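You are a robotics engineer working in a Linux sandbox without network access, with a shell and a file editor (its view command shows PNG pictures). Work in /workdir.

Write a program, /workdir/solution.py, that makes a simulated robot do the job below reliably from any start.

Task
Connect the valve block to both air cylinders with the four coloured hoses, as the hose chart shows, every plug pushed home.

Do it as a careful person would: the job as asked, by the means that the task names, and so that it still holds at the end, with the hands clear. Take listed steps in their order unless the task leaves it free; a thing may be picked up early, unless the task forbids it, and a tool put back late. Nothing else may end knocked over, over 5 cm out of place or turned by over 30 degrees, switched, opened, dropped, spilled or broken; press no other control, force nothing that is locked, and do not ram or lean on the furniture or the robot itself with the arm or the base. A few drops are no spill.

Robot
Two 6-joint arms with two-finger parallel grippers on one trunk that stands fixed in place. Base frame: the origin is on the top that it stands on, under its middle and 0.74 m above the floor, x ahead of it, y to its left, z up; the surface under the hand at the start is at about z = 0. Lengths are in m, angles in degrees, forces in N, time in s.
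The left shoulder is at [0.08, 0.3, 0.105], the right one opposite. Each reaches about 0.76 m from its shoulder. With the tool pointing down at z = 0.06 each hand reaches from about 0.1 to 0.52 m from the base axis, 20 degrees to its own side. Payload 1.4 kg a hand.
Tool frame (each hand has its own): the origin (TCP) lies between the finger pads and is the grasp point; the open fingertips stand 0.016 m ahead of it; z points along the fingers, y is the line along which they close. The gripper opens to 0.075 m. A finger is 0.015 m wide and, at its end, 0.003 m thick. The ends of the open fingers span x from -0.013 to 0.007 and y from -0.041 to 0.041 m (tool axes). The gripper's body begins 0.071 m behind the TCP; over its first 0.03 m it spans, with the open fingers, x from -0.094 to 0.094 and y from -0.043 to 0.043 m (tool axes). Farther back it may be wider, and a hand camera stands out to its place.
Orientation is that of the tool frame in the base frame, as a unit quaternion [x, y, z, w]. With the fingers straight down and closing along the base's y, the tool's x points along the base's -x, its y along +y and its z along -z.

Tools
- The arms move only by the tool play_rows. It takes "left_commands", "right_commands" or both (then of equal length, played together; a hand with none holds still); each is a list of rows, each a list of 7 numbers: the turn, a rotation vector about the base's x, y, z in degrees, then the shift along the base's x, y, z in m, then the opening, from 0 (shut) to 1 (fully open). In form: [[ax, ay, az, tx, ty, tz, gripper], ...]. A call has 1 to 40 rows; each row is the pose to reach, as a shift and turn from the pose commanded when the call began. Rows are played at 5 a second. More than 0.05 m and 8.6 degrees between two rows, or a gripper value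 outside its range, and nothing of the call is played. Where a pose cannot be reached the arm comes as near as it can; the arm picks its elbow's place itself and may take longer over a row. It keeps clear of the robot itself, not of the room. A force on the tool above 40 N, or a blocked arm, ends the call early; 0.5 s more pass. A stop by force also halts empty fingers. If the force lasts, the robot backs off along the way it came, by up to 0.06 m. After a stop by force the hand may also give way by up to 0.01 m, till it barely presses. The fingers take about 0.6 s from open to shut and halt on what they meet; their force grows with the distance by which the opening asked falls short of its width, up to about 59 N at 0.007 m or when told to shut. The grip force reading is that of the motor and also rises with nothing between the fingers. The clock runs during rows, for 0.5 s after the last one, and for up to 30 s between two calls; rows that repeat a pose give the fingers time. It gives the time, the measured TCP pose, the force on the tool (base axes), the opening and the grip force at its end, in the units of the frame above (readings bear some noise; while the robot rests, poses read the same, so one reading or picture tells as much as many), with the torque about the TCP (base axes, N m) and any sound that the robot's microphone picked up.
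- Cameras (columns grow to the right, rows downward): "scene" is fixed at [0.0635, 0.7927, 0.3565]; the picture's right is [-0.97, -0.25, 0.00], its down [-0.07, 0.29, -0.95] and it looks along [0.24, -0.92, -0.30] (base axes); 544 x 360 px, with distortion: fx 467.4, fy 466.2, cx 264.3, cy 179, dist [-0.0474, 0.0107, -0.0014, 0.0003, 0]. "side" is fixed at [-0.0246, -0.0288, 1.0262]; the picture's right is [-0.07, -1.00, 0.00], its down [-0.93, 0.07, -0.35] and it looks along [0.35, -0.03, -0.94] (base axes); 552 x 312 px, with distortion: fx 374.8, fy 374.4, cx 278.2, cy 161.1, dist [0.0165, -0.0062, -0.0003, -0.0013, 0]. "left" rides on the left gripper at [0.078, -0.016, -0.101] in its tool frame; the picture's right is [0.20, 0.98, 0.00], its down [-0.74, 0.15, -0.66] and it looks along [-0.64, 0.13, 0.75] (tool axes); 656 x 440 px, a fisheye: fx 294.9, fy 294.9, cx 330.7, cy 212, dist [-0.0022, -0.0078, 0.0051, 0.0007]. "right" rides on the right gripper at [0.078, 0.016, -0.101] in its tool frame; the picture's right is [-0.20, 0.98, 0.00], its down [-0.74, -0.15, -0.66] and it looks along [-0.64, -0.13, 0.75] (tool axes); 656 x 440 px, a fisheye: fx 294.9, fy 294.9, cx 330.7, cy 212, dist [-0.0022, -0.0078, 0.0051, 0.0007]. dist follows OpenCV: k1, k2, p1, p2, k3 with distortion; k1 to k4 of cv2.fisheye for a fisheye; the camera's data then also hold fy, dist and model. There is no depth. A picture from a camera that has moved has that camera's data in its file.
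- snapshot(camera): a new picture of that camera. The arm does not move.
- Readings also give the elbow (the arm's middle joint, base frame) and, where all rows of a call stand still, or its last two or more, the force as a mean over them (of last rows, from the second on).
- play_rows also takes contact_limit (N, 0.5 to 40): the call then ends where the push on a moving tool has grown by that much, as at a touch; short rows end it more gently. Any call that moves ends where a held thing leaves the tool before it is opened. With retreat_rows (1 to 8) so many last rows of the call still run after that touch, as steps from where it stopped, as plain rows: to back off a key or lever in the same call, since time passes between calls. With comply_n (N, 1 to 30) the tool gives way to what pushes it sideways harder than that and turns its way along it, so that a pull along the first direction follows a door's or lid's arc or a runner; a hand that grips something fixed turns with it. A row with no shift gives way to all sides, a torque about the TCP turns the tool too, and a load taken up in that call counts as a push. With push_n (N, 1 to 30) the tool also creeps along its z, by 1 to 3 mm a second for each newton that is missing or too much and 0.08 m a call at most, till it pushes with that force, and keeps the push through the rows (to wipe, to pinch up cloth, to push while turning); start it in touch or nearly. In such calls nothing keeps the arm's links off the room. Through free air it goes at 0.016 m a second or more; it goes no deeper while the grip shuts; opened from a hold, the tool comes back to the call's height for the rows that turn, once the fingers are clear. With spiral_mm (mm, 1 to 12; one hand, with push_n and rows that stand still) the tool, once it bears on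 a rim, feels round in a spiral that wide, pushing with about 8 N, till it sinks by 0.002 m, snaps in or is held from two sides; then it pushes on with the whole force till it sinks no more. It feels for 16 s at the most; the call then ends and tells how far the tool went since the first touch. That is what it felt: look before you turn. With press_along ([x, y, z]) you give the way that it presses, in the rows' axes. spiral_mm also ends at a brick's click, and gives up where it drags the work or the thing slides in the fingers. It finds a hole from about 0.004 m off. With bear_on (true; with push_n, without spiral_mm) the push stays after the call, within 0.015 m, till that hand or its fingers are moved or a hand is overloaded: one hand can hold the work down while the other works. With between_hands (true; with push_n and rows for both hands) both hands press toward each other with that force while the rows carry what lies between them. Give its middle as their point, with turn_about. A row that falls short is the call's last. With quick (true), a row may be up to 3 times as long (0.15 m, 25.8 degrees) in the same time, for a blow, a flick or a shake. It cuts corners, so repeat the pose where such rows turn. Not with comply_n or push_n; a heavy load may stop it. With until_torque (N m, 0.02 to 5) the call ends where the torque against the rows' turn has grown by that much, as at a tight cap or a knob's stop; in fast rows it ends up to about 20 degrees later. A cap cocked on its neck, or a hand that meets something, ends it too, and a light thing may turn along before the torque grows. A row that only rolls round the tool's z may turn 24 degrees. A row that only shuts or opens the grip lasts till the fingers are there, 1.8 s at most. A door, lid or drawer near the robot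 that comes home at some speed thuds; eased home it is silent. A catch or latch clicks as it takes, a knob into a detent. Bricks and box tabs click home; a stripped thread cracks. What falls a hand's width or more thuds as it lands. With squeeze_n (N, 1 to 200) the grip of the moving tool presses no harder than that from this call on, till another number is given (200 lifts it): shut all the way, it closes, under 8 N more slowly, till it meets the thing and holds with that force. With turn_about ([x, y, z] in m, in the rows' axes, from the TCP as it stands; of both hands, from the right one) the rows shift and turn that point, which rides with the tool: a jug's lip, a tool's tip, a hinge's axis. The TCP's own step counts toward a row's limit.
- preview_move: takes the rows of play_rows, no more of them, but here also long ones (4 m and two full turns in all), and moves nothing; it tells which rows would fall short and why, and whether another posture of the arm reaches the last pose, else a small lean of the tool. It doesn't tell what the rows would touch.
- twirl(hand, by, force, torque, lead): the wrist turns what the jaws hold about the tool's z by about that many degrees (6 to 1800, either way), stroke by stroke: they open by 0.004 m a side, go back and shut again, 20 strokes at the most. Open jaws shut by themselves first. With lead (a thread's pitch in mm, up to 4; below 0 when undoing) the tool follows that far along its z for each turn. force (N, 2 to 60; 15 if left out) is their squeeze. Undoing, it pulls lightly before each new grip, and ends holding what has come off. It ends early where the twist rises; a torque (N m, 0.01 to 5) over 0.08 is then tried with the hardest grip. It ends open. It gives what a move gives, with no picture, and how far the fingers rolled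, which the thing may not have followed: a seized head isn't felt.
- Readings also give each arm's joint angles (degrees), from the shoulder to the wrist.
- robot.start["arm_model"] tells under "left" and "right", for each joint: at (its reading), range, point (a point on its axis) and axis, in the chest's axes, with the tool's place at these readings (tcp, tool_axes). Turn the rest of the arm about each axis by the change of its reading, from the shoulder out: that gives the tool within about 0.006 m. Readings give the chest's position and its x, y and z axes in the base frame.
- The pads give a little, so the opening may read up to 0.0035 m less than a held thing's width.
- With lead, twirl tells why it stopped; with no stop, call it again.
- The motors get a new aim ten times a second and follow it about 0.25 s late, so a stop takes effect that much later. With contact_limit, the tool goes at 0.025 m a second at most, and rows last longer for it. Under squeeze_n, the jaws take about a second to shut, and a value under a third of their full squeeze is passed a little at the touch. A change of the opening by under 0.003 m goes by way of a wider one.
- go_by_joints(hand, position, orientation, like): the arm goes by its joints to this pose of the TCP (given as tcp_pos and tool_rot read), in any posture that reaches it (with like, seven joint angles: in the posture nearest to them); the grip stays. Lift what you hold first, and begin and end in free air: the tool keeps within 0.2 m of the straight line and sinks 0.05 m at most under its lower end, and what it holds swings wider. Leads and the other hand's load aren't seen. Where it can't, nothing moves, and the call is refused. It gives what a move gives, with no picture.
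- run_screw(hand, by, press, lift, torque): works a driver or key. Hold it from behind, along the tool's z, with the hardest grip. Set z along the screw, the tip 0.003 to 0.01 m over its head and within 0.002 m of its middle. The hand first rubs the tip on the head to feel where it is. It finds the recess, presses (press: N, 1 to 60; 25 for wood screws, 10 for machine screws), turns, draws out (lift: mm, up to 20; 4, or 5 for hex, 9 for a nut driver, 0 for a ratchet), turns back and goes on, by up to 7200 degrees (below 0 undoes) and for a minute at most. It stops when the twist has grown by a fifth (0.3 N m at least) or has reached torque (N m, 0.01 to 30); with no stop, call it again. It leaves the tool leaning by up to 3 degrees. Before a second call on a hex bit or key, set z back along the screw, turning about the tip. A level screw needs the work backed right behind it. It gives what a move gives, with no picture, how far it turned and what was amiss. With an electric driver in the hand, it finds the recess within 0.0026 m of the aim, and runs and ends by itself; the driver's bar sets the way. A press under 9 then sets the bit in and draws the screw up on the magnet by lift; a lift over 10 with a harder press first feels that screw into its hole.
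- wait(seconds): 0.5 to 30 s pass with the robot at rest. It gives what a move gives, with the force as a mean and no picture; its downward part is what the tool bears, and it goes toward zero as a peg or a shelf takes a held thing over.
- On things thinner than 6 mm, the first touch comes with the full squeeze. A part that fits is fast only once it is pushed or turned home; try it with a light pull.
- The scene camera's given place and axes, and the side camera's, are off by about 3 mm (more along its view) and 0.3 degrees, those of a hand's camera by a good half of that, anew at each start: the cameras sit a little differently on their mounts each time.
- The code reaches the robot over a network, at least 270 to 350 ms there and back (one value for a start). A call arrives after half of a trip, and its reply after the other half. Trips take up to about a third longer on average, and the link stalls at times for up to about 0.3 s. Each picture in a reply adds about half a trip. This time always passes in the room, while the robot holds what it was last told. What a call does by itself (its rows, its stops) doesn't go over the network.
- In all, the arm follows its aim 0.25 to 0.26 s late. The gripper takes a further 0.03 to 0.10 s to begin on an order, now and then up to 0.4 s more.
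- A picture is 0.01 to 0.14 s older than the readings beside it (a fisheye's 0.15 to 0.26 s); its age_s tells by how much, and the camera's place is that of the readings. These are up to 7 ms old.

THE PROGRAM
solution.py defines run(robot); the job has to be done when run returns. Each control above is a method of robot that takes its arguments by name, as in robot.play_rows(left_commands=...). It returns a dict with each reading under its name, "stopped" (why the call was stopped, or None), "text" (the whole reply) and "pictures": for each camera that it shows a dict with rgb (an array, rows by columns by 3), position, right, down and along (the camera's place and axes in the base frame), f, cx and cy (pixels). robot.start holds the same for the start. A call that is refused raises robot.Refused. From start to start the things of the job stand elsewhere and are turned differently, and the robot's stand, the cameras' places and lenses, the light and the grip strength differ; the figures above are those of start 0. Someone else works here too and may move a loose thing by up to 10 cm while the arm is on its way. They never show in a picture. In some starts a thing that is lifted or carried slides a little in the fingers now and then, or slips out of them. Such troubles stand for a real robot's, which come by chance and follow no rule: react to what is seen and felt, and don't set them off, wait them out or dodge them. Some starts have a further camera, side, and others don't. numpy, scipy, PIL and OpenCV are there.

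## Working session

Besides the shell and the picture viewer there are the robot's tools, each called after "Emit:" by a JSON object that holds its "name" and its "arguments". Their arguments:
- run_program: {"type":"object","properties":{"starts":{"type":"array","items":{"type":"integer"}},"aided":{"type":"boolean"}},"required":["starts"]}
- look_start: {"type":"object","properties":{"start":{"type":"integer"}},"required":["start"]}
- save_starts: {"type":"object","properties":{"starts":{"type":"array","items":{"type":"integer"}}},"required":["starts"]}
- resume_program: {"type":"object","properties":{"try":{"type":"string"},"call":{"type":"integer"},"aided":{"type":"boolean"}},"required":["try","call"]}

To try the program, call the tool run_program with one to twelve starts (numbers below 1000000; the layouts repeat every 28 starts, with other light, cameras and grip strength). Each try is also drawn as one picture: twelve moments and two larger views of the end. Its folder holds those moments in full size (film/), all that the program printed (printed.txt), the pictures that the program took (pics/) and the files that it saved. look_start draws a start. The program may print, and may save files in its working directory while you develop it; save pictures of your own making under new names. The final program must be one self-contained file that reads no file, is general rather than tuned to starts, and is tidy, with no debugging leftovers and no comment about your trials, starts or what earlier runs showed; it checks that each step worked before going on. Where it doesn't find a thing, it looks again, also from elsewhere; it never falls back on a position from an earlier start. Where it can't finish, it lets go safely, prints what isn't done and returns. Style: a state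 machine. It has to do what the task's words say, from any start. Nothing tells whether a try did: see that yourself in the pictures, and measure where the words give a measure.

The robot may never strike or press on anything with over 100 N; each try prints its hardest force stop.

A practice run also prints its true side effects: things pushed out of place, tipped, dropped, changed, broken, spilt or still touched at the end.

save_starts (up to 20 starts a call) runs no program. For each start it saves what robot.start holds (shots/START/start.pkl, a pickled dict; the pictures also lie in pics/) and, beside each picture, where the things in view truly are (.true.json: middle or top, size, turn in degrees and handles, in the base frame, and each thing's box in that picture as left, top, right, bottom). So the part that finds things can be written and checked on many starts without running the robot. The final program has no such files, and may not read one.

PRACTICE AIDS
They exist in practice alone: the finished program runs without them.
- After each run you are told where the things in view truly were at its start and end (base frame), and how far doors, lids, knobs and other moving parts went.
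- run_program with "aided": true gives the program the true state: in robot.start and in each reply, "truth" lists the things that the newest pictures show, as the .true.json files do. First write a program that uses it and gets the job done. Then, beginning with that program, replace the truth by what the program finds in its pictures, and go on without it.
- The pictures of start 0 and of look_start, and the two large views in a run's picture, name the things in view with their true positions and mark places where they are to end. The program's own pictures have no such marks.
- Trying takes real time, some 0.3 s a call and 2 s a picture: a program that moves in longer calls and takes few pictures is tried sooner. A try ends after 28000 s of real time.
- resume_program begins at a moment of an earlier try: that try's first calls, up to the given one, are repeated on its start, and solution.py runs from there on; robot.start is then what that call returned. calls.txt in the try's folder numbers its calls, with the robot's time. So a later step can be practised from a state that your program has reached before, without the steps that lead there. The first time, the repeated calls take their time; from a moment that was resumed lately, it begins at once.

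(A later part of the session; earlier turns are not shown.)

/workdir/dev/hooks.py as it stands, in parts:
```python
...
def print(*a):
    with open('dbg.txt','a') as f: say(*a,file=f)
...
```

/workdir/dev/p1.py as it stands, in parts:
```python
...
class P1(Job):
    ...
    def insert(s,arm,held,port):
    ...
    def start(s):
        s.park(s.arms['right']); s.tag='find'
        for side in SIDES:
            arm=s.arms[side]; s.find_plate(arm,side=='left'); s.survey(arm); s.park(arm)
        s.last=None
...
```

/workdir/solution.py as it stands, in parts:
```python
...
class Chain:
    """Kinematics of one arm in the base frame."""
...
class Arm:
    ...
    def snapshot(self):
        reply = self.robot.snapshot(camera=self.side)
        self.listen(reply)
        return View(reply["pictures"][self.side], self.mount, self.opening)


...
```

```bash
cd /workdir; sed -n 1,53p solution.py; sed -n 1455,1969p solution.py
```

```text
"""Connects the valve block to both air cylinders with four hoses, as the hose chart shows.

All task poses are in the plate's frame: the origin is on the table under the middle of the
row of port mouths, x points into the ports, y to the left, z up. The hand cameras see the
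plate in nearly every picture, and a Kalman filter turns that into each arm's true pose.
"""
from collections import Counter
from contextlib import suppress
from dataclasses import dataclass
from enum import Enum, auto
from functools import cached_property
from itertools import combinations, groupby, permutations

import cv2
import numpy as np
from scipy.sparse.csgraph import minimum_spanning_tree, shortest_path
from scipy.spatial.transform import Rotation

X, Y, Z = np.eye(3)
DEG = np.pi / 180
SIDES = ("left", "right")

# The test plate.
PORT_Y = {"A": 0.225, "B": 0.145, "1": 0.054, "2": 0.018,
          "3": -0.018, "4": -0.054, "C": -0.145, "D": -0.225}
PORT_Z = 0.036
BORE_RADIUS = 0.00345
FACE_X, BACK_X = 0.0097, 0.054
FOOT_Z, TOP_Z = 0.0066, 0.0654
CHART_X = 0.15

# The plugs: a coloured sleeve with a metal tip ahead and a nut behind. Hues are relative to grey.
SLEEVE_RADIUS, SLEEVE_HALF, TIP_END = 0.0075, 0.015, 0.027
NUT_RADIUS, NUT_BEHIND = 0.0051, 0.0282
HOME_DEPTH = 0.013
HUES = {"red": (0.91, -0.43, -0.48), "yellow": (0.44, 0.2, -0.64), "blue": (-0.32, -0.04, 0.36)}
COLOURS = (*HUES, "black")

# The arms and grippers.
STIFFNESS = np.array([80.0, 80.0, 80.0, 10.0, 10.0, 10.0])
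EMPTY_OPENING, GRASP_OPENING, WIDE_OPENING, FULL_OPENING = 0.0008, 0.023, 0.04, 0.075
FINGER = np.array([[8, 0, 17], [8, 3, 17], [-6, 0, 17], [-6, 3, 17], [8, 6, -18], [-19, 0, -1],
                   [-38, 0, -26], [8, 23, -50], [8, 24, -72], [-46, 0, -52], [8, 0, -72],
                   [-46, 0, -72]]) / 1000
FINGER_EDGES = np.array([[[-10.3, 0.1, 10.7], [-34.3, 1.3, -16]], [[6.2, 2.7, 14.8], [6.1, 7.1, -9.9]],
                         [[6.2, 11, -20.1], [6.2, 20.3, -42.8]]]) / 1000
BODY = np.array([[x, y, -0.071] for x in (-0.046, 0.012) for y in (-0.044, 0.044)])
CAMERA = np.array([[x, y, -0.085] for x in (0.05, 0.094) for y in (-0.033, 0.033)])
FEET = np.array([[0.0, 0.0], [0.06, 0.3], [0.06, -0.3]])


# ---------------------------------------------------------------- geometry


# ---------------------------------------------------------------- the job

class State(Enum):
    FIND_PLATE = auto()
    READ_CHART = auto()
    PLAN = auto()
    TRACE_HOSE = auto()
    HOVER = auto()
    GRASP = auto()
    LIFT = auto()
    LAY_DOWN = auto()
    ALIGN = auto()
    ENTER = auto()
    PUSH_HOME = auto()
    BACK_OUT = auto()
    LET_GO = auto()
    CHECK_PORT = auto()
    GRASP_AT_PORT = auto()
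    PULL_OUT = auto()
    INSPECT = auto()
    FINISH = auto()


class Lost(Exception):
    """The plug has left the fingers, or the arm was held back."""


class Job:
    # Poses of the left hand in the base frame, mirrored for the right: place, yaw and lean.
    PARK = ((0.22, 0.36, 0.19), 0, 18)
    PLATE_LOOKS = (((0.22, 0.12, 0.17), -10, 14), ((0.2, 0.2, 0.18), -35, 18), ((0.2, 0.05, 0.18), -20, 18))
    TABLE_LOOKS = (((0.2, 0.24, 0.17), -10, 7), ((0.22, 0.07, 0.17), -25, 8))
    CLOSE_LOOKS = (((0.3, 0.3, 0.14), -30, 5), ((0.28, 0.0, 0.13), -35, 12), ((0.17, 0.12, 0.15), 10, -5))
    # Poses that face the chart: x, y and yaw.
    CHART_LOOKS = ((-0.05, 0, 0), (-0.07, -0.06, 15), (-0.07, 0.06, -15), (-0.06, -0.12, 30), (-0.12, 0, 0))
    # Poses over a port, from the steepest view down: x, z and lean.
    PORT_LOOKS = ((0.005, 0.11, 3), (-0.005, 0.11, 10), (-0.012, 0.105, 18), (-0.02, 0.09, 24), (-0.03, 0.085, 30))
    # Where the tip is slid to on the port's face, slide by slide: y and z in mm from the middle of the bore.
    AIMS = ((0, -0.4), (0, -0.4), (0, -0.4), (0, 1), (0, -1.8), (1.3, 0), (-1.3, 0), (0, 2.3), (0, -3))
    # By how much a plug that is home may look short of it.
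    SHORTFALL = 0.0012
    CARRY_Z, CLEAR_Z, TUG_Z = 0.075, 0.11, 0.16
    MOST_ERRANDS, MOST_ROUNDS, MOST_TRIES, MOST_REGRASPS = 50, 90, 3, 8

    def __init__(self, robot):
        self.robot = robot
        self.plate = Plate()
        self.calibration = Calibration()
        self.arms = {side: Arm(robot, side, self.calibration) for side in SIDES}
        self.arm = self.arms["right"]
        self.survey = Survey(self.calibration)
        self.planner = Planner(self)
        self.plate_found = False
        self.chart = {}
        self.plugged = {}
        self.fast, self.home = set(), set()
        self.regrasps = []
        self.unchecked = set(PORT_Y)
        self.errand = None
        self.errands, self.rounds = 0, 0
        self.held = None

    def run(self):
        """Each state is the method of that name, which does its step, checks it and names the next state."""
        state = State.FIND_PLATE
        while state is not State.FINISH:
            try:
                state = getattr(self, state.name.lower())()
            except (Lost, OutOfReach):
                self.planner.failures += [self.errand] if self.errand else []
                state = State.LET_GO
        self.finish()

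    # What is known.

    def free_ports(self, colour):
        return sorted((port for port in self.chart[colour] if port not in self.plugged), key=lambda p: -PORT_Y[p])

    def loose_plugs(self, colour=None):
        return [plug for each in ([colour] if colour else self.chart)
                for plug in self.survey.best_plugs(each, len(self.free_ports(each)))]

    def all_plugs_known(self):
        return sum(plug.score > 0.5 for plug in self.loose_plugs()) + len(self.plugged) == len(PORT_Y)

    def both_arms(self):
        """The arm at work, then the parked one."""
        return sorted(self.arms.values(), key=lambda arm: arm is not self.arm)

    # Looking.

    def anchor(self, view, learn=True):
        """Works out the camera's pose from the plate in the picture, else from the arm's readings."""
        camera, _, covariance = self.calibration.predict(self.arm)
        loaded = np.diag([1 * DEG] * 3 + [0.003] * 3) ** 2 * (not learn)
        fit = self.plate.locate(view, camera, covariance + loaded, self.plugged)
        view.anchored = fit.share > 0.6 and fit.count > 35
        view.camera = fit.camera if view.anchored else camera
        if view.anchored and learn:
            self.calibration.correct(self.arm, fit)
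        return view

    def look(self, learn=True):
        return self.anchor(self.arm.snapshot(), learn)

    def look_at_table(self):
        table = Table(self.look(), self.plugged)
        self.survey.add(table)
        return table

    def look_over_table(self, poses):
        for pose in poses:
            self.to_base_pose(*pose)
            self.look_at_table()

    def look_all_over(self, enough):
        """Looks over the table with both hands, from one group of places after another, until that is enough."""
        first, other = self.both_arms()
        for arm, poses in ((first, self.TABLE_LOOKS), (other, self.TABLE_LOOKS),
                           (other, self.CLOSE_LOOKS), (first, self.CLOSE_LOOKS)):
            if not enough():
                self.use(arm)
                self.look_over_table(poses)

    def look_for_plate(self, pose):
        """Seeks the plate all over one picture, and tells whether it is there."""
        self.to_base_pose(*pose, FULL_OPENING)
        view, read_camera = self.arm.snapshot(), self.arm.read_tool @ self.arm.mount
        fit = self.plate.search(view, read_camera)
        if fit.share < 0.78 or fit.count < 100:
            return False
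        if not self.plate_found:
            self.calibration.place_plate(read_camera @ fit.camera.inverse())
            self.plate_found = True
        camera, _, covariance = self.calibration.predict(self.arm)
        fit = self.plate.refine(view, fit.camera, camera, np.linalg.inv(covariance), ())
        if fit.count:
            self.calibration.correct(self.arm, fit)
            view.camera = fit.camera
            self.survey.add(Table(view, self.plugged))
        return fit.count > 0

    def look_at_plug(self):
        """Looks at the plate and the held plug, which may have slid in the fingers."""
        view = self.look()
        share, pose = PlugModel(self.errand.plug.colour, view, self.held).fit((0.1, 8, 0.3), (0.002, 0.0002, 0.002))
        step = pose.step_from(self.held)
        slid = np.linalg.norm(step[:3]) > 2 * DEG or np.linalg.norm(np.cross(step[3:], unit(pose.p))) > 0.0005
        if share > 0.45 and slid:
            self.held = pose
        return share > 0.45

    def look_at_tip(self):
        """Where the held plug's tip is, from the mouth of its port, while the arm bends under a push."""
        return (self.look(learn=False).camera @ self.held).apply(X * TIP_END) - port_mouth(self.errand.port)

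    def squareness(self, arm, tool, port):
        """The angle at which the camera sees a port's axis, up to the one that shows a plug's depth well."""
        return min(np.arccos(unit(port_mouth(port) - (tool @ arm.mount).p)[0]), 50 * DEG)

    def port_looks(self, arm, port):
        """Poses that look at a port, from above it or, at the end of the arm's reach, from aside; the best first."""
        ys = [y for y in PORT_Y[port] + np.array([0, -0.06, 0.06, -0.12, 0.12]) if abs(y) < PORT_Y["A"] + 0.01]
        tools = (Pose(tool_turn(0, lean * DEG), [x, y, z]) for y in ys for x, z, lean in self.PORT_LOOKS)
        return sorted(filter(arm.reaches, tools), key=lambda tool: -self.squareness(arm, tool, port))[:5]

    def port_grasps(self, arm, plug):
        return [grasp for grasp in self.planner.PLUGGING_GRASPS
                if self.planner.can_go(arm, grasp.tool(plug.pose), (), spare=0)]

    def look_at_port(self, port, colour):
        """How deep a plug of this colour sits in a port, or None if none is seen there."""
        for tool in self.port_looks(self.arm, port):
            self.arm.swing_to(tool, GRASP_OPENING)
            table = self.look_at_table()
            depth = table.depth_in_port(colour, port)
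            if table.view.anchored and depth is not None:
                return depth
        return None

    # Moving.

    def to_base_pose(self, place, yaw, lean, opening=GRASP_OPENING):
        sign = 1 if self.arm.side == "left" else -1
        goal = Pose(tool_turn(sign * yaw * DEG, lean * DEG), np.multiply(place, [1, sign, 1]))
        self.arm.swing(self.arm.chain.solve(goal, self.arm.chain.home), opening)

    def use(self, arm):
        if arm is not self.arm:
            self.to_base_pose(*self.PARK)
            self.arm = arm

    def tool_for(self, plug_pose):
        """The tool's pose that puts the held plug at this pose."""
        return plug_pose @ (self.arm.mount @ self.held).inverse()

    def held_tip(self):
        """The held plug's tip in the tool's frame."""
        return (self.arm.mount @ self.held).apply(X * TIP_END)

    def carry(self, *tools, speed=0.1, **options):
        """Moves the held plug, and checks that it is still held and that nothing holds it back."""
        self.arm.move(*tools, speed=speed, **options)
        self.check_grip()
        if np.linalg.norm(self.arm.tool.p - tools[-1].p) > 0.015:
            raise Lost

    def ferry(self, goal):
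        """Carries the held plug across in short stages, so that a caught hose is noticed early."""
        start = self.arm.tool.at_height(max(goal.p[2], self.CARRY_Z))
        step = goal.step_from(start)
        count = int(np.linalg.norm(step[3:]) / 0.09) + 1
        self.arm.route([start, goal], 0.1)
        for k in range(count):
            self.carry(*[start] * (k == 0), start.moved(step * (k + 1) / count))

    def push(self, tool, forces, **options):
        """Pushes the held plug along its way into the port with these forces, one a row."""
        self.arm.press([tool] * len(forces), self.held_tip(), np.outer(forces, X), **options)
        self.check_grip()

    def slide(self, shift):
        """Slides the tip over the port's face by this much and a little more, with a light push."""
        start, way, shares = self.arm.tool, unit(shift), np.linspace(0.1, 1, 10)
        self.arm.press([start.shifted((shift + 0.0015 * way) * share) for share in shares], self.held_tip(),
                       [6 * X + min(2.0, 6.5 * share) * way for share in shares])

    def rock(self, tool, force):
        """Rocks the held plug a little about its tip while pushing, which frees a cocked one."""
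        tip = tool.apply(self.held_tip())
        turns = [turn(2 * DEG * axis) for axis in (Z, -Z, Y, -Y, 0 * X) for _ in range(3)]
        tools = [Pose(R @ tool.R, tip + R @ (tool.p - tip)) for R in turns]
        self.arm.press(tools, self.held_tip(), [force * X] * len(tools))

    def check_grip(self):
        if self.arm.stopped or (self.arm.opening < 0.011 and not self.errand.grasp.on_hose):
            raise Lost

    def shut_on(self, plug):
        """Shuts the fingers on a plug and checks that they hold it."""
        arm, grasp = self.arm, self.errand.grasp
        self.survey.age(plug.colour)
        self.unchecked = set(PORT_Y)
        arm.snapped = False
        arm.grip(0.0)
        if not (EMPTY_OPENING < arm.opening < 0.004 if grasp.on_hose else 0.012 < arm.opening < 0.0152):
            raise Lost
        view, across = self.look(), arm.tool.R[:, 1]
        centre = plug.place - (plug.place - arm.tool.p) @ across * across + Z * 0.001
        yaw = np.arctan2(-across[0], across[1]) + np.pi * grasp.reverse
        self.held = view.camera.inverse() @ plug_pose(centre, yaw)
        if self.errand.port:
            model = PlugModel(plug.colour, view, self.held)
            share, self.held = model.fit((0.1, 3, 1), (0.004, 0.001, 0.0007))
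            free_share, free_pose = model.fit((0.1, 6, 1), (0.01, 0.0005, 0.01), np.linspace(-0.015, 0.015, 7))
            if free_share > share + 0.1:
                share, self.held = free_share, free_pose
            colour = float(Table(view, ()).sleeve_colour(plug.colour, self.held))
            if colour < 0.4:
                raise Lost

    # The states.

    def find_plate(self):
        """Has each arm find the plate, from several places if need be, and look over its side of the table."""
        for arm in self.arms.values():
            self.use(arm)
            if any(self.look_for_plate(pose) for pose in self.PLATE_LOOKS):
                self.look_over_table(self.TABLE_LOOKS)
        return State.READ_CHART if self.plate_found else State.FINISH

    def read_chart(self):
        for x, y, yaw in self.CHART_LOOKS:
            tool = Pose(tool_turn(yaw * DEG, 57 * DEG), [x, y, 0.2])
            arm = next((arm for arm in self.both_arms() if arm.reaches(tool)), None)
            if arm:
                self.use(arm)
                arm.swing_to(tool, FULL_OPENING)
                self.chart = read_hose_chart(self.look())
            if self.chart:
                return State.PLAN
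        return State.FINISH

    def plan(self):
        """Looks over the table, from more places while plugs are missing, and picks the next errand."""
        self.errand = None
        self.rounds += 1
        if self.rounds > self.MOST_ROUNDS:
            return State.FINISH
        if not self.chart:
            return State.FIND_PLATE
        if len(self.plugged) == len(PORT_Y) or self.errands == self.MOST_ERRANDS:
            return State.INSPECT
        self.errands += 1
        self.look_all_over(self.all_plugs_known)
        self.errand = self.planner.choose()
        return State.HOVER if self.errand else State.TRACE_HOSE if self.planner.current else State.INSPECT

    def trace_hose(self):
        """Finds a bit to tug at on a hose whose plug can't be taken, with views from all around."""
        if self.all_plugs_known():
            self.look_all_over(lambda: False)
        self.errand = self.planner.tugging()
        return State.HOVER if self.errand else State.PLAN

    def hover(self):
        """Looks at the plug from two places just above it: it may have been moved, or rest on other hoses."""
        errand, seen = self.errand, []
        self.use(errand.arm)
        above = over(errand.grasp.tool(errand.plug.pose))
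        aside = 0.045 * above.R[:, 1] * np.sign(above.R[:, 1] @ (self.arm.tool.p - above.p) + 1e-9)
        for tool in filter(self.arm.reaches, (above.shifted(aside), above, above.shifted(-aside))):
            self.arm.swing_to(tool, WIDE_OPENING)
            seen += errand.plug.found_among(self.look_at_table().plugs)
            if len(seen) == 2 and not errand.grasp.tug:
                break
        if errand.grasp.tug:
            seen = errand.plug.found_among(self.survey.hose_bits(errand.plug.colour))
        if not seen:
            self.survey.forget(errand.plug)
            raise Lost
        plug = seen[1].raised(seen[0]) if len(seen) == 2 else seen[0]
        if plug.covered > errand.plug.covered:
            errand.plug.covered = True
            raise Lost
        if not self.planner.can_go(self.arm, errand.grasp.tool(plug.pose), self.plugged, spare=0):
            raise OutOfReach
        errand.plug = plug
        return State.GRASP

    def grasp(self):
        """Comes down shut and opens right over the plug, so that no other hose gets between the fingers."""
        arm, grasp, plug = self.arm, self.errand.grasp, self.errand.plug
        tool = grasp.tool(plug.pose)
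        above = tool.shifted(Z * 0.021)
        arm.move(over(tool), opening=0.0)
        arm.move(above)
        arm.grip(GRASP_OPENING)
        self.look()
        arm.settle(above, np.array([0.002, 0.002, 0.004]), 2)
        arm.move(tool.shifted(-Z * 0.0015), speed=0.04, free=False)
        if arm.tool.p[2] - tool.p[2] > 0.0065:
            raise Lost
        self.shut_on(plug)
        return State.LIFT

    def lift(self):
        """Draws the plug back from under whatever lies over its tip, farther if a hose is there, and lifts it."""
        plug, tool, tug = self.errand.plug, self.arm.tool, self.errand.grasp.tug
        hooked = self.survey.clutter(plug.colour, plug.pose.apply(Planner.FOOTPRINT + X * TIP_END)) > 0.05 and not tug
        near = -0.02 * plug.pose.R[:, 0]
        near[0] -= max(0.03 * tug, plug.pose.apply(X * TIP_END)[0] + near[0] + 0.012)
        far = near - 0.025 * hooked * plug.pose.R[:, 0]
        back = next((way for way in (far, near) if self.arm.reaches(tool.shifted(way))), np.zeros(3))
        self.carry(tool.shifted(back + Z * 0.005), tool.shifted(back).at_height(self.CARRY_Z), free=False)
        return State.ALIGN if self.errand.port else State.LAY_DOWN

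    def lay_down(self):
        errand = self.errand
        if errand.spot is None:
            spots = self.planner.plug_spots(errand.plug, errand.port)
            errand.spot = self.planner.laying(self.arm, errand.plug, errand.grasp, spots)[1]
            if errand.spot is None:
                raise OutOfReach
            self.carry(self.arm.tool.shifted(-X * 0.015), speed=0.05, free=False)
        self.planner.used_spots.append((errand.plug.colour, errand.spot.p))
        tool = errand.grasp.tool(errand.spot)
        high = tool.shifted(X * 0.07).at_height(self.TUG_Z)
        if errand.grasp.tug and self.arm.reaches(self.arm.tool.at_height(self.TUG_Z), high):
            self.ferry(high)
            self.carry(tool.at_height(self.CARRY_Z))
        else:
            self.ferry(tool.at_height(self.CARRY_Z))
        self.arm.move(tool.shifted(Z * 0.001), speed=0.06, free=False)
        return State.LET_GO

    def align(self):
        port = self.errand.port
        self.ferry(self.tool_for(in_port(port, -0.02).shifted(Z * 0.028)))
        seen = self.look_at_plug()
        home = self.tool_for(in_port(port, HOME_DEPTH))
        if not seen or not self.planner.can_go(self.arm, home, self.plugged, spare=0):
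            return State.LAY_DOWN
        self.carry(self.tool_for(in_port(port, -0.016)), self.tool_for(in_port(port, -0.01)), speed=0.06)
        self.look_at_plug()
        return State.ENTER

    def enter(self):
        """Feels for the bore with a light push; where the tip meets the rim, it is slid toward the middle."""
        arm = self.arm
        near = self.tool_for(in_port(self.errand.port, -0.004).shifted(-Z * 0.0003))
        self.carry(near, speed=0.02)
        arm.settle(near, np.array([0.002, 0.0007, 0.0007]))
        arm.move(near.shifted(X * 0.005), speed=0.015, free=False, rest=0)
        self.push(near.shifted(X * 0.006), [1.5, 3, 4.5, 6, 7, 7])
        for aim in self.AIMS:
            tip = self.look_at_tip()
            if np.linalg.norm(tip[1:]) > 0.008 or tip[0] < -0.005:
                break
            if tip[0] > 0.005:
                return State.PUSH_HOME
            self.slide(np.r_[0, np.divide(aim, 1000) - tip[1:]])
            self.push(arm.tool.shifted(X * 0.002), [6, 8, 8])
        return State.BACK_OUT

    def push_home(self):
        """Pushes harder and harder until the plug snaps in, and tries it with a light pull."""
        arm, port, tip = self.arm, self.errand.port, self.held_tip()
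        shift = np.clip(arm.tool.apply(tip) - port_mouth(port), -0.002, 0.002) * [0, 1, 1]
        home = self.tool_for(in_port(port, HOME_DEPTH).shifted(shift))
        self.push(home, [8, 10, 12, 14, 14, 14])
        if not arm.snapped and (self.errand.tries or arm.tool.apply(tip)[0] < HOME_DEPTH):
            self.rock(home, 14)
        for force in (18, 22):
            if not arm.snapped and arm.tool.apply(tip)[0] > HOME_DEPTH - 0.002:
                self.push(home, [force - 2, force, force])
        self.push(home, [14, 10, 6, 2, -2, -5, -7, -7])
        if not arm.snapped and arm.tool.apply(tip)[0] < 0.004:
            return State.BACK_OUT
        self.push(home, [-3, 3, 8, 12, 12, 6, 2, 0])
        return State.LET_GO

    def back_out(self):
        """Takes the tip off the port for a fresh start; after a few of those the plug is taken anew."""
        self.errand.tries += 1
        self.push(self.arm.tool, [4, 1, 0], rest=0)
        self.carry(self.tool_for(in_port(self.errand.port, -0.012)), speed=0.03, free=False)
        return State.ENTER if self.look_at_plug() and self.errand.tries < self.MOST_TRIES else State.LAY_DOWN

    def let_go(self):
        """Opens the fingers, at the port or else low over the table, and takes the hand up."""
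        arm, errand = self.arm, self.errand
        at_port = errand and errand.port and self.held and np.linalg.norm(
            arm.tool.apply(self.held_tip()) - port_mouth(errand.port) - X * HOME_DEPTH) < 0.016
        if at_port and arm.snapped:
            self.fast.add(errand.port)
        if self.held and arm.opening > EMPTY_OPENING and arm.tool.p[2] > 0.03 and not at_port:
            back = arm.tool.shifted(-X * max(0.0, arm.tool.p[0] + 0.07))
            with suppress(OutOfReach):
                arm.move(back, back.at_height(0.024), speed=0.06, free=False)
        if arm.aim < GRASP_OPENING:
            tight = at_port or self.planner.collides(arm.tool, self.plugged, opening=WIDE_OPENING)
            arm.grip(GRASP_OPENING if tight else WIDE_OPENING)
        self.held = None
        arm.rise(self.CLEAR_Z)
        return State.CHECK_PORT if at_port else State.PLAN

    def check_port(self):
        """A plug is home if it looks so from above and is known to be fast. Otherwise it is taken again."""
        errand, port = self.errand, self.errand.port
        self.unchecked.discard(port)
        self.plugged[port] = errand.plug.colour
        depth, regrasps = self.look_at_port(port, errand.plug.colour), self.regrasps.count(port)
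        if depth is not None and depth > HOME_DEPTH - self.SHORTFALL and port in self.fast:
            self.home.add(port)
            return State.PLAN
        self.home.discard(port)
        self.fast.discard(port)
        if depth is None:
            del self.plugged[port]
            return State.PLAN
        errand.plug = Plug(errand.plug.colour, in_port(port, depth))
        grasps = self.port_grasps(self.arm, errand.plug)
        if regrasps == self.MOST_REGRASPS or not grasps:
            return State.PLAN
        self.regrasps.append(port)
        errand.grasp = grasps[regrasps % len(grasps)]
        return State.GRASP_AT_PORT

    def grasp_at_port(self):
        """Takes a plug that isn't home: twice to push it again, the third time to draw it out."""
        arm, errand = self.arm, self.errand
        tool = errand.grasp.tool(errand.plug.pose)
        arm.move(over(tool), tool.shifted(Z * 0.02))
        self.look()
        arm.settle(tool.shifted(Z * 0.02), np.array([0.002, 0.001, 0.004]), 2)
        arm.move(tool, speed=0.04)
        self.shut_on(errand.plug)
        return State.PUSH_HOME if self.regrasps.count(errand.port) % 3 else State.PULL_OUT

    def pull_out(self):
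        """Draws the plug out with a light pull, as a hose may be caught on its tip. If it stays home, it is fast."""
        port, start = self.errand.port, self.arm.tool
        self.arm.press([start.shifted(-X * 0.02 * share) for share in eased(10)], self.held_tip(), [-3 * X] * 10)
        depth = self.look_at_tip()[0]
        if depth > HOME_DEPTH - 0.003:
            self.fast.add(port)
        if depth > 0.004:
            return State.PUSH_HOME
        del self.plugged[port]
        self.carry(self.tool_for(in_port(port, -0.05)), speed=0.04, free=False)
        return State.LAY_DOWN

    def inspect(self):
        """When there is nothing more to do, has every port looked at once more."""
        if not self.unchecked:
            return State.FINISH
        port = min(self.unchecked, key=lambda p: abs(PORT_Y[p] - self.arm.tool.p[1]))
        colour = next(colour for colour, ports in self.chart.items() if port in ports)
        plug = Plug(colour, in_port(port, HOME_DEPTH))
        self.use(max(self.both_arms(), key=lambda arm: len(self.port_grasps(arm, plug))))
        self.errand = Errand(self.arm, plug, Grasp(22), port)
        return State.CHECK_PORT

    def finish(self):
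        with suppress(OutOfReach):
            self.to_base_pose(*self.PARK)
        for colour, ports in self.chart.items():
            for port in sorted(set(ports) - self.home):
                print(f"Not done: the {colour} hose is not home in port {port}.")


def run(robot):
    Job(robot).run()
```

```bash
cd /workdir; sed -n 875,1072p solution.py; cat dev/build.sh; cat dev/res1.py | head -80
```

```text
        self.covariance[play, play] += np.diag((1 - keep[play] ** 2) * self.PLAY ** 2)


class Friction:
    """Per joint, the lead of the command over the joint: bias + band * way of the last motion."""

    MOST_ERROR = 1.3 * DEG

    def __init__(self):
        self.state = np.c_[np.zeros(6), [0.25, 0.75, 0.7, 0.7, 0.6, 0.4]] * DEG
        self.covariance = np.tile(np.diag([0.3 * DEG, 0.3 * DEG]) ** 2, (6, 1, 1))

    def lead(self, way):
        return self.state[:, 0] + self.state[:, 1] * way

    def learn(self, lead, way, moved):
        if np.abs(lead - self.lead(way)).max() > self.MOST_ERROR:
            return
        self.covariance += np.diag([0.05 * DEG, 0.02 * DEG]) ** 2
        for j in np.flatnonzero(moved & (np.abs(way) > 0.99)):
            h = np.array([1.0, way[j]])
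            gain = self.covariance[j] @ h / (h @ self.covariance[j] @ h + (0.06 * DEG) ** 2)
            self.state[j] += gain * (lead[j] - h @ self.state[j])
            self.covariance[j] -= np.outer(gain, h @ self.covariance[j])


class OutOfReach(Exception):
    """The arm can't get to a pose."""


def eased(count):
    """Shares of a way, one a row, that start and end slowly."""
    shares = np.arange(1, count + 1) / count
    return shares ** 2 * (3 - 2 * shares)


class Arm:
    def __init__(self, robot, side, calibration):
        self.robot, self.side, self.calibration = robot, side, calibration
        self.chain = Chain(robot.start, side)
        self.q, self.stopped, self.snapped = self.chain.home, False, False
        self.read(robot.start)
        picture = robot.start["pictures"][side]
        self.mount = measured_mount(View(picture, self.read_tool.inverse() @ camera_pose(picture), self.opening))
        self.command, self.adrift = self.read_tool, False
        self.aim = self.opening
        self.way = np.zeros(6)
        self.friction = Friction()

    def read(self, reply):
        turned = Rotation.from_quat(reply[self.side + "_tool_rot"]).as_matrix()
        self.read_tool = Pose(turned, reply[self.side + "_tcp_pos"])
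        seed = np.radians(reply[self.side + "_joint angles"])[self.chain.used]
        q = self.chain.solve(self.read_tool, seed)
        self.q = seed if q is None else q
        self.opening = reply[self.side + "_gripper_width"]
        self.reply = reply
        self.listen(reply)

    def listen(self, reply):
        self.snapped |= any(line.startswith("heard") and "snap" in line for line in reply.get("text", "").splitlines())

    @property
    def tool(self):
        return self.calibration.tool(self, self.q)

    def joints(self, tool, seed=None):
        """The joint readings that put the tool at this pose of the plate's frame, or None."""
        goal = self.calibration.plate() @ tool @ self.calibration.hand(self).inverse()
        q = self.chain.solve(goal, self.q if seed is None else seed)
        if q is None:
            return None
        return q - self.calibration.joint_error(self, q - self.calibration.joint_error(self, q))

    def clearance(self, q):
        """By how much the fingers and the camera keep their distance from the robot's own feet."""
        points = self.chain.forward(q)[0].apply([[0, 0, 0], [0.094, 0, -0.085]])
        if points[1, 2] > 0.2:
            return np.inf
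        return (np.linalg.norm(points[:, None, :2] - FEET, axis=-1).min(1) - [0.15, 0.085]).min()

    def reaches(self, *tools, spare=0):
        """Whether the arm gets to these poses; plans ask for room to spare."""
        solutions = (self.joints(tool, self.chain.home) for tool in tools)
        return all(self.chain.margin(q) > (4 + 4 * spare) * DEG and self.clearance(q) > 0.006 + 0.007 * spare
                   for q in solutions)

    def line(self, goal, speed, start=None, seed=None):
        """Joint readings, one a row, that ease the tool along a straight line at this top speed."""
        start = start or self.tool
        step = goal.step_from(start)
        length = max(np.linalg.norm(step[3:]), 0.2 * np.linalg.norm(step[:3]))
        count = int(np.ceil(1.5 * length / (0.2 * speed))) + 1
        path, q = [], self.q if seed is None else seed
        for share in eased(count):
            q = self.joints(start.moved(step * share), q)
            if self.chain.margin(q) < 2 * DEG:
                raise OutOfReach
            path.append(q)
        return path

    def play(self, path, opening=None, push=None, rest=1, free=True, **options):
        """Takes the joints through these readings, leading each one by its friction."""
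        if opening is not None:
            self.aim = opening
        before, last, poses = self.q, self.q, [self.command]
        for k, q in enumerate(path):
            self.way = np.clip(self.way + (q - last) / (0.03 * DEG), -1, 1)
            commanded = q + self.friction.lead(self.way) + (0 if push is None else push[k])
            commanded = np.clip(commanded, *(self.chain.range + [DEG, -DEG]).T)
            step = self.chain.forward(commanded)[0].step_from(poses[-1])
            count = 1 + int(max(np.linalg.norm(step[:3]) / (8.4 * DEG), np.linalg.norm(step[3:]) / 0.049))
            poses += [poses[-1].moved(step * (n + 1) / count) for n in range(count)]
            last = q
        poses = poses[1:] + poses[-1:] * rest
        while poses:
            part, poses = poses[:40], poses[40:]
            steps = [pose.step_from(self.command) for pose in part]
            rows = [[*np.degrees(s[:3]).tolist(), *s[3:].tolist(), min(1.0, self.aim / FULL_OPENING)] for s in steps]
            try:
                self.read(self.robot.play_rows(**{self.side + "_commands": rows}, **options))
            except self.robot.Refused:
                self.stopped = True
                break
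            self.command = part[-1]
            self.stopped = bool(self.reply["stopped"]) or "out of reach" in self.reply["text"]
            if self.stopped:
                self.command, self.adrift = self.read_tool, True
                break
        self.calibration.loosen(self.side, self.q - before)
        if path and free and not (self.stopped or self.adrift):
            self.friction.learn(commanded - self.q, self.way, np.abs(self.q - before) > 0.08 * DEG)

    def swing(self, goal, opening=None):
        """Goes to these joint readings in an arch through free air.

        A stop leaves the commanded pose known only roughly; where a free swing ends tells it again.
        """
        if self.chain.margin(goal) < 2 * DEG:
            raise OutOfReach
        distance = np.linalg.norm(self.chain.forward(goal)[0].p - self.read_tool.p)
        count = int(max(distance, 0.25 * np.abs(goal - self.q).max()) / 0.016) + 3
        arch = -np.eye(6)[1] * min(0.4 * distance, 5 * DEG)
        self.play([self.q + (goal - self.q) * s + arch * 4 * s * (1 - s) for s in eased(count)], opening)
        if self.stopped:
            raise OutOfReach
        miss = self.read_tool.step_from(self.chain.forward(goal)[0])
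        if self.adrift or np.linalg.norm(miss[:3]) > 2 * DEG or np.linalg.norm(miss[3:]) > 0.012:
            self.command, self.adrift = self.chain.forward(self.q + self.friction.lead(self.way))[0], False

    def swing_to(self, tool, opening):
        self.swing(self.joints(tool, self.chain.home), opening)

    def rise(self, z):
        """Takes the hand straight up to this height, or else by the shoulder alone."""
        if self.tool.p[2] > z - 0.01:
            return
        try:
            self.move(self.tool.shifted(-X * 0.005).at_height(z), free=False)
        except OutOfReach:
            step = np.eye(6)[1] * (z - self.tool.p[2]) / self.chain.forward(self.q)[1][5, 1]
            self.play([self.q + step * share for share in eased(8)], free=False)

    def route(self, goals, speed):
        path, start = [], self.tool
        for goal in goals:
            path += self.line(goal, speed, start, path[-1] if path else None)
            start = goal
        return path

    def move(self, *goals, speed=0.1, **options):
        self.play(self.route(goals, speed), **options)

    def settle(self, goal, tolerance, tries=3):
        """Steps toward a near pose until the tool is there to within a tolerance for each axis."""
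        for _ in range(tries):
            if (np.abs(self.tool.p - goal.p) < tolerance).all():
                break
            self.move(goal, speed=0.03)

    def press(self, tools, point, forces, **options):
        """Aims at poses while the soft joints are wound up to exert forces at a point, one of each a row."""
        path, to_base = [self.joints(tool) for tool in tools], self.calibration.plate().R
        if any(q is None for q in path):
            raise OutOfReach
        leads = [self.chain.torques(q, to_base @ force, point) / STIFFNESS for q, force in zip(path, forces)]
        self.play(path, push=leads, free=False, comply_n=30, **options)

    def grip(self, opening):
        self.play([], opening, rest=4)

    def snapshot(self):
        reply = self.robot.snapshot(camera=self.side)
        self.listen(reply)
        return View(reply["pictures"][self.side], self.mount, self.opening)


# ---------------------------------------------------------------- planning
#!/bin/bash
cd /workdir/src; cat [a-z]_*.py > /workdir/dev/sol.py
import sys; sys.path.insert(0,'/workdir/dev')
from hooks import *
PLUGGED='1234ABCD'; FAST='1234ABC'; START=2123
def run(robot):
    now=robot.start; robot=Spy(robot); robot.start=pickle.load(open('/workdir/shots/%d/start.pkl'%START,'rb')); job=Job(robot)
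    for a in job.arms.values(): a.read(now); a.command=a.read_tool; a.aim=a.opening; a.adrift=True
    try:
        job.plugged={p:c for c,ps in {'red':'1B','blue':'2A','yellow':'3D','black':'4C'}.items() for p in ps if p in PLUGGED}
        job.fast=set(FAST)
        job.run()
    finally: save(); say(''.join(sorted(job.home)),job.errands)
```

```bash
cd /workdir; cmp solution.py bak/solution_045.py && cat > dev/probe.py <<'E'
def run(robot):
    print([l for l in robot.start.get("text","").splitlines() if "heard" in l or "force" in l.lower()][:6])
    r = robot.snapshot(camera="scene")
    for t in r.get("truth", []):
        if "yellow hose plug" in str(t): print(t)
E
cp dev/probe.py solution.py; cat dev/hooks.py | head -120
```

```text
import pickle, time, numpy as np, sol
from sol import *
np.set_printoptions(suppress=True,linewidth=220)
LOG=[]
import builtins
say=builtins.print
def print(*a):
    with open('dbg.txt','a') as f: say(*a,file=f)
class Spy:
    def __init__(s,robot): s.r=robot; s.start=robot.start; s.Refused=robot.Refused; s.truth=robot.start.get('truth'); s.n=0; s.pic=None
    def __getattr__(s,k):
        f=getattr(s.r,k)
        def g(**kw):
            r=f(**kw); s.n+=1
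            if r.get('truth'): s.truth=r['truth']
            for l in r['text'].split('\n'):
                if 'heard' in l and (k=='snapshot' or l!='heard: snap' or r['stopped']): print('   HEARD',k,s.n,repr(l),r['stopped'] and 'stopped')
            if k=='snapshot': s.pic=r['pictures'][kw['camera']]
            else:
                extra=[l for l in r['text'].split('\n') if 'joints allow' not in l and 'stops so far' not in l and 'heard: snap' not in l and not any(l.startswith(k) for k in ('t:','left_','right_','chest','head pan'))]
                if extra or r['stopped']: print('   ##',s.n,r['t'],r['stopped'],extra)
            return r
        return g
def mm(v): return (np.asarray(v)*1000).round(1)
def dg(v): return np.degrees(v).round(2)
_anchor=Job.anchor
def anchor(s,view,*a,**k):
    arm=s.arm; _anchor(s,view,*a,**k); d=view.fit.camera.step_from(view.prediction[0])
    big=np.linalg.norm(d[3:])>0.002 or not view.anchored
    print('    look' if not big else '  LOOK',len(LOG),arm.side[0],view.fit.count,round(view.fit.share,2),dg(d[:3]).round(1),mm(d[3:]))
    LOG.append(dict(side=arm.side,pic=s.robot.pic,mount=view.mount,opening=view.opening,camera=view.camera,anchored=view.anchored,q=arm.q.copy(),truth=s.robot.truth,plate=s.calibration.plate(),tool=arm.tool,call=s.robot.n,tag=getattr(s,'tag',None),held=s.held,plugged=dict(s.plugged),colour=s.errand and s.errand.plug.colour))
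    return view
Job.anchor=anchor
def fmt(x):
    if isinstance(x,np.ndarray): return str(mm(x).tolist()) if len(x)!=6 else str(dg(x[:3]).round(1).tolist()+mm(x[3:]).tolist())
    if isinstance(x,(float,np.floating)): return '%.1fmm'%(x*1000) if abs(x)<0.05 else '%.2f'%x
    if isinstance(x,tuple): return '('+' '.join(map(fmt,x))+')'
    return str(x)
Job.note=lambda s,*t: print('  ',*map(fmt,t))
def pl(p): return '%s(%d,%d,%d|%.2f)'%(p.colour[:3]+'*'*bool(p.covered),p.place[0]*1e3,p.place[1]*1e3,p.yaw/DEG,p.score)
_choose=Planner.choose
def choose(s):
    s.last_costs={}; t=time.process_time(); e=_choose(s); j=s.job
    print('PLUGS',''.join(j.plugged),*map(pl,j.loose_plugs()),{k:round(v,1) for k,v in s.survey.crossings.items() if v>0.2},s.last_costs)
    if e: print('DO',e.arm.side,pl(e.plug),'%d/%d/%d'%(e.grasp.lean,e.grasp.back*1e3,e.grasp.reverse),'->',e.port or (mm(e.spot.p[:2]).tolist(),round(yaw_of(e.spot)/DEG)),'call',j.robot.n,'look',len(LOG),'t',round(j.arm.reply['t']),'cpu',round(time.process_time()-t,1))
    return e
Planner.choose=choose
_tugging=Planner.tugging
def tugging(s):
    t=time.process_time(); e=_tugging(s); j=s.job
    if e: print('DO TUG',e.arm.side,pl(e.plug),'z%d'%(e.plug.place[2]*1e3),'%d'%e.grasp.lean,'->',(mm(e.spot.p[:2]).tolist(),round(yaw_of(e.spot)/DEG)),'call',j.robot.n,'look',len(LOG),'t',round(j.arm.reply['t']),'cpu',round(time.process_time()-t,1))
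    else: print('DO TUG none',s.current)
    return e
Planner.tugging=tugging
_options=Planner.options
def options(s,order):
    o=_options(s,order); s.last_costs=getattr(s,'last_costs',{}); s.last_costs[order[0]]=sorted(round(float(c),1) for c,e in o if e)
    return o
Planner.options=options
for _st in State:
    def _wrap(f,name):
        def g(s):
            s.tag=name
            if name=='plan' and getattr(s,'ck',None): checkpoint(s,'%s_%d'%(s.ck,s.robot.n))
            try: return f(s)
            except (Lost,OutOfReach) as e: print('  EXC',name,type(e).__name__); raise
        return g
    setattr(Job,_st.name.lower(),_wrap(getattr(Job,_st.name.lower()),_st.name.lower()))
def save(): pickle.dump(LOG,open('log.pkl','wb'))
def checkpoint(job,name,**extra):
    r=job.robot; job.robot=None
    for a in job.arms.values(): a.robot=None
    pickle.dump((job,r.n,r.truth,extra),open('/workdir/dev/ck_%s.pkl'%name,'wb')); job.robot=r
    for a in job.arms.values(): a.robot=r
    print('CHECKPOINT',name,'call',r.n)
def restore(robot,name):
    job,n,truth,extra=pickle.load(open('/workdir/dev/ck_%s.pkl'%name,'rb')); job.robot=robot; robot.n=n; robot.truth=truth
    for a in job.arms.values(): a.robot=robot
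    return job,extra
def true_plugs(job,colour=None):
    P=job.calibration.plate(); yaw=job.calibration.state[3]
    return [(t['name'].split()[0],P.local(np.array(t['centre'])),wrap(np.radians(t['yaw']+90)-yaw),t['tilt']) for t in job.robot.truth if 'plug' in t['name'] and (colour is None or t['name'].startswith(colour))]
_swing=Arm.swing
def swing(s,goal,opening=None):
    was=s.adrift; _swing(s,goal,opening)
    miss=s.read_tool.step_from(s.chain.forward(goal)[0])
    if was or np.linalg.norm(miss[:3])>2*DEG or np.linalg.norm(miss[3:])>0.012: print('  RESYNC',was,dg(s.q-goal).round(1))
Arm.swing=swing
```

Emit:
{"name": "resume_program", "arguments": {"try": "046_start3054", "call": 401, "aided": true}}

```text
start 3054: the program ran to its end; ended at 826 s after 1 calls; force stops 0; side effects: air yellow hose b is still touched; picture: runs/047_start3054/film.png
truly, at the start (base frame, m): yellow air hose middle [0.261, 0.265, 0.003]; yellow hose plug middle [0.363, 0.312, 0.008], turned -86.0 degrees; yellow hose plug middle [0.369, 0.232, 0.008], turned -86.0 degrees; blue air hose middle [0.218, 0.085, 0.003]; blue hose plug middle [0.315, 0.142, 0.008], turned -80.0 degrees; blue hose plug middle [0.329, 0.064, 0.008], turned -80.0 degrees; black air hose middle [0.193, -0.041, 0.003]; black hose plug middle [0.303, -0.016, 0.008], turned -98.0 degrees; black hose plug middle [0.291, -0.095, 0.008], turned -98.0 degrees; red air hose middle [0.179, -0.26, 0.003]; red hose plug middle [0.236, -0.163, 0.008], turned -51.0 degrees; red hose plug middle [0.286, -0.225, 0.008], turned -51.0 degrees; small yellow cylinder middle [0.31, 0.385, 0.035], turned -83.0 degrees; small yellow cylinder middle [0.385, 0.475, 0.035], turned -88.0 degrees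; small yellow cylinder middle [0.215, 0.385, 0.035], turned -96.0 degrees; small yellow cylinder middle [0.29, 0.475, 0.035], turned -93.0 degrees
truly, at the end (base frame, m): yellow air hose middle [0.305, -0.111, 0.023]; yellow hose plug middle [0.396, -0.008, 0.036], turned -90.0 degrees; yellow hose plug middle [0.398, -0.215, 0.036], turned -90.0 degrees; blue air hose middle [0.307, 0.131, 0.018]; blue hose plug middle [0.398, 0.235, 0.036], turned -90.0 degrees; blue hose plug middle [0.398, 0.028, 0.036], turned -90.0 degrees; black air hose middle [0.295, -0.091, 0.017]; black hose plug middle [0.398, -0.044, 0.036], turned -90.0 degrees; black hose plug middle [0.398, -0.135, 0.036], turned -90.0 degrees; red air hose middle [0.295, 0.11, 0.018]; red hose plug middle [0.398, 0.155, 0.036], turned -90.0 degrees; red hose plug middle [0.398, 0.064, 0.036], turned -89.0 degrees; small yellow cylinder middle [0.215, 0.385, 0.035], turned -96.0 degrees; small yellow cylinder middle [0.31, 0.385, 0.035], turned -83.0 degrees; small yellow cylinder middle [0.195, 0.475, 0.035], turned -86.0 degrees; small yellow cylinder middle [0.29, 0.475, 0.035], turned -93.0 degrees
['left_ft_force: [0.6, -0.3, -0.1]', 'left_mean force: [0.62, -0.26, -0.01]', 'left_finger_force: 0.0', 'right_ft_force: [-16.5, -0.5, -3.0]', 'right_mean force: [-17.03, 0.07, -2.82]', 'right_finger_force: 50.1']
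{'name': 'yellow hose plug', 'centre': [0.396, -0.008, 0.036], 'size': [0.015, 0.015, 0.042], 'yaw': -90.0, 'tilt': 90, 'foot_top_z': [0.028, 0.044]}
{'name': 'yellow hose plug', 'centre': [0.398, -0.215, 0.036], 'size': [0.015, 0.015, 0.042], 'yaw': -90.0, 'tilt': 91, 'foot_top_z': [0.027, 0.044]}
```

```bash
cd /workdir; cat > dev/probe.py <<'E'
def run(robot):
    print([l for l in robot.start.get("text","").splitlines() if "heard" in l or "right_ft" in l or "right_tcp" in l][:6])
    r = robot.snapshot(camera="scene")
    print([l for l in r.get("text","").splitlines() if "heard" in l])
    for t in r.get("truth", []):
        if "yellow hose plug" in str(t): print(t['centre'])
E
cp dev/probe.py solution.py
```

```text
(no output)
```

Emit:
{"name": "resume_program", "arguments": {"try": "046_start3054", "call": 399, "aided": true}}

```text
start 3054: the simulator could not run this start; take another
```

Emit:
{"name": "resume_program", "arguments": {"try": "046_start3054", "call": 402, "aided": true}}

```text
start 3054: the program ran to its end; ended at 829 s after 1 calls; force stops 0; side effects: air yellow hose b is still touched; picture: runs/049_start3054/film.png
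truly, at the start (base frame, m): yellow air hose middle [0.261, 0.265, 0.003]; yellow hose plug middle [0.363, 0.312, 0.008], turned -86.0 degrees; yellow hose plug middle [0.369, 0.232, 0.008], turned -86.0 degrees; blue air hose middle [0.218, 0.085, 0.003]; blue hose plug middle [0.315, 0.142, 0.008], turned -80.0 degrees; blue hose plug middle [0.329, 0.064, 0.008], turned -80.0 degrees; black air hose middle [0.193, -0.041, 0.003]; black hose plug middle [0.303, -0.016, 0.008], turned -98.0 degrees; black hose plug middle [0.291, -0.095, 0.008], turned -98.0 degrees; red air hose middle [0.179, -0.26, 0.003]; red hose plug middle [0.236, -0.163, 0.008], turned -51.0 degrees; red hose plug middle [0.286, -0.225, 0.008], turned -51.0 degrees; small yellow cylinder middle [0.31, 0.385, 0.035], turned -83.0 degrees; small yellow cylinder middle [0.385, 0.475, 0.035], turned -88.0 degrees; small yellow cylinder middle [0.215, 0.385, 0.035], turned -96.0 degrees; small yellow cylinder middle [0.29, 0.475, 0.035], turned -93.0 degrees
truly, at the end (base frame, m): yellow air hose middle [0.305, -0.111, 0.023]; yellow hose plug middle [0.396, -0.008, 0.036], turned -90.0 degrees; yellow hose plug middle [0.398, -0.215, 0.036], turned -90.0 degrees; blue air hose middle [0.307, 0.131, 0.018]; blue hose plug middle [0.398, 0.235, 0.036], turned -90.0 degrees; blue hose plug middle [0.398, 0.028, 0.036], turned -90.0 degrees; black air hose middle [0.295, -0.091, 0.017]; black hose plug middle [0.398, -0.044, 0.036], turned -90.0 degrees; black hose plug middle [0.398, -0.135, 0.036], turned -90.0 degrees; red air hose middle [0.295, 0.11, 0.018]; red hose plug middle [0.398, 0.155, 0.036], turned -90.0 degrees; red hose plug middle [0.398, 0.064, 0.036], turned -89.0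 degrees; small yellow cylinder middle [0.215, 0.385, 0.035], turned -96.0 degrees; small yellow cylinder middle [0.31, 0.385, 0.035], turned -83.0 degrees; small yellow cylinder middle [0.195, 0.475, 0.035], turned -86.0 degrees; small yellow cylinder middle [0.29, 0.475, 0.035], turned -93.0 degrees
['right_tcp_pos: [0.3875, -0.2132, 0.044]', 'right_ft_force: [4.0, -1.5, -2.3]']
[]
[0.396, -0.008, 0.036]
[0.398, -0.215, 0.036]
```

```bash
cd /workdir; ls shots | tr '\n' ' ' | head -c 600; echo; cat > dev/probe.py <<'E'
import sys; sys.path.insert(0,'/workdir/dev')
import numpy as np, final_solution as S
def run(robot):
    def show(tag, reply):
        r = robot.snapshot(camera="right")
        print(tag, [l for l in (reply["text"] + "\n" + r["text"]).splitlines() if "heard" in l], reply["right_tcp_pos"], reply["right_ft_force"],
              [t['centre'] for t in r.get("truth", []) if t['name'] == "yellow hose plug"])
    show("start", robot.start)
    chain = S.Chain(robot.start, "right") if "arm_model" in robot.start else None
    for dx in (-0.004, -0.004, -0.004, -0.004, -0.004, 0.02, 0.008, 0.008, 0.006, 0.006, -0.028, -0.01, -0.01, 0.02):
        rows = [[0, 0, 0, dx * s, 0, 0, 0] for s in (0.25, 0.5, 0.75, 1, 1)]
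        show(dx, robot.play_rows(right_commands=rows))
E
cp dev/probe.py solution.py
```

```text
0 1 10 11 12 13 14 15 16 17 18 19 2 20 2022 21 2123 22 23 24 25 26 27 3 4 5 6 7 8 9 
```

Emit:
{"name": "resume_program", "arguments": {"try": "046_start3054", "call": 368, "aided": true}}

```text
start 3054: the program ran to its end; ended at 795 s after 29 calls; force stops 0; side effects: air yellow hose a is still touched; picture: runs/050_start3054/film.png
truly, at the start (base frame, m): yellow air hose middle [0.261, 0.265, 0.003]; yellow hose plug middle [0.363, 0.312, 0.008], turned -86.0 degrees; yellow hose plug middle [0.369, 0.232, 0.008], turned -86.0 degrees; blue air hose middle [0.218, 0.085, 0.003]; blue hose plug middle [0.315, 0.142, 0.008], turned -80.0 degrees; blue hose plug middle [0.329, 0.064, 0.008], turned -80.0 degrees; black air hose middle [0.193, -0.041, 0.003]; black hose plug middle [0.303, -0.016, 0.008], turned -98.0 degrees; black hose plug middle [0.291, -0.095, 0.008], turned -98.0 degrees; red air hose middle [0.179, -0.26, 0.003]; red hose plug middle [0.236, -0.163, 0.008], turned -51.0 degrees; red hose plug middle [0.286, -0.225, 0.008], turned -51.0 degrees; small yellow cylinder middle [0.31, 0.385, 0.035], turned -83.0 degrees; small yellow cylinder middle [0.385, 0.475, 0.035], turned -88.0 degrees; small yellow cylinder middle [0.215, 0.385, 0.035], turned -96.0 degrees; small yellow cylinder middle [0.29, 0.475, 0.035], turned -93.0 degrees
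truly, at the end (base frame, m): yellow air hose middle [0.258, -0.054, 0.012]; yellow hose plug middle [0.394, -0.008, 0.036], turned -91.0 degrees; yellow hose plug middle [0.272, -0.199, 0.008], turned -152.0 degrees; blue air hose middle [0.307, 0.131, 0.018]; blue hose plug middle [0.398, 0.235, 0.036], turned -90.0 degrees; blue hose plug middle [0.398, 0.028, 0.036], turned -90.0 degrees; black air hose middle [0.294, -0.091, 0.018]; black hose plug middle [0.398, -0.044, 0.036], turned -90.0 degrees; black hose plug middle [0.398, -0.135, 0.036], turned -90.0 degrees; red air hose middle [0.295, 0.11, 0.018]; red hose plug middle [0.398, 0.155, 0.036], turned -90.0 degrees; red hose plug middle [0.398, 0.064, 0.036], turned -89.0 degrees; small yellow cylinder middle [0.215, 0.385, 0.035], turned -96.0 degrees; hose chart middle [0.563, -0.047, 0.133], turned -89.0 degrees; small yellow cylinder middle [0.31, 0.385, 0.035], turned -83.0 degrees; small yellow cylinder middle [0.195, 0.475, 0.035], turned -86.0 degrees
start [] [0.3912, -0.0072, 0.0473] [-2.2, -2.0, -2.4] [[0.396, -0.008, 0.036], [0.272, -0.199, 0.008]]
-0.004 [] [0.3902, -0.0061, 0.0476] [4.0, 2.4, -1.5] [[0.396, -0.008, 0.036], [0.272, -0.199, 0.008]]
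-0.004 [] [0.3897, -0.0056, 0.0476] [5.1, 3.8, 0.6] [[0.396, -0.008, 0.036], [0.272, -0.199, 0.008]]
-0.004 [] [0.3895, -0.0053, 0.0473] [6.3, 3.1, -0.7] [[0.396, -0.008, 0.036], [0.272, -0.199, 0.008]]
-0.004 [] [0.3891, -0.0051, 0.0471] [7.9, 3.2, -2.2] [[0.396, -0.008, 0.036], [0.272, -0.199, 0.008]]
-0.004 [] [0.3886, -0.0049, 0.0472] [8.4, 4.2, -1.0] [[0.396, -0.007, 0.035], [0.272, -0.199, 0.008]]
0.02 [] [0.3912, -0.0071, 0.0469] [-3.2, -2.3, -4.0] [[0.396, -0.008, 0.036], [0.272, -0.199, 0.008]]
0.008 [] [0.3918, -0.0078, 0.0475] [-5.8, -2.4, -3.3] [[0.396, -0.008, 0.036], [0.272, -0.199, 0.008]]
0.008 [] [0.3918, -0.0082, 0.0481] [-8.8, -3.2, -2.2] [[0.395, -0.008, 0.037], [0.272, -0.199, 0.008]]
0.006 [] [0.3917, -0.0083, 0.0485] [-9.3, -3.8, -2.9] [[0.395, -0.008, 0.037], [0.272, -0.199, 0.008]]
0.006 [] [0.3915, -0.0085, 0.0491] [-7.3, -1.2, -0.4] [[0.394, -0.008, 0.038], [0.272, -0.199, 0.008]]
-0.028 [] [0.3884, -0.0062, 0.0484] [3.3, 2.9, 1.0] [[0.394, -0.008, 0.037], [0.272, -0.199, 0.008]]
-0.01 [] [0.3876, -0.0056, 0.048] [5.5, 3.2, -0.5] [[0.394, -0.008, 0.036], [0.272, -0.199, 0.008]]
-0.01 [] [0.3869, -0.0048, 0.0469] [7.3, 3.2, -0.6] [[0.394, -0.007, 0.036], [0.272, -0.199, 0.008]]
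0.02 [] [0.3892, -0.0073, 0.0473] [-3.8, -3.0, -4.7] [[0.394, -0.008, 0.036], [0.272, -0.199, 0.008]]
```

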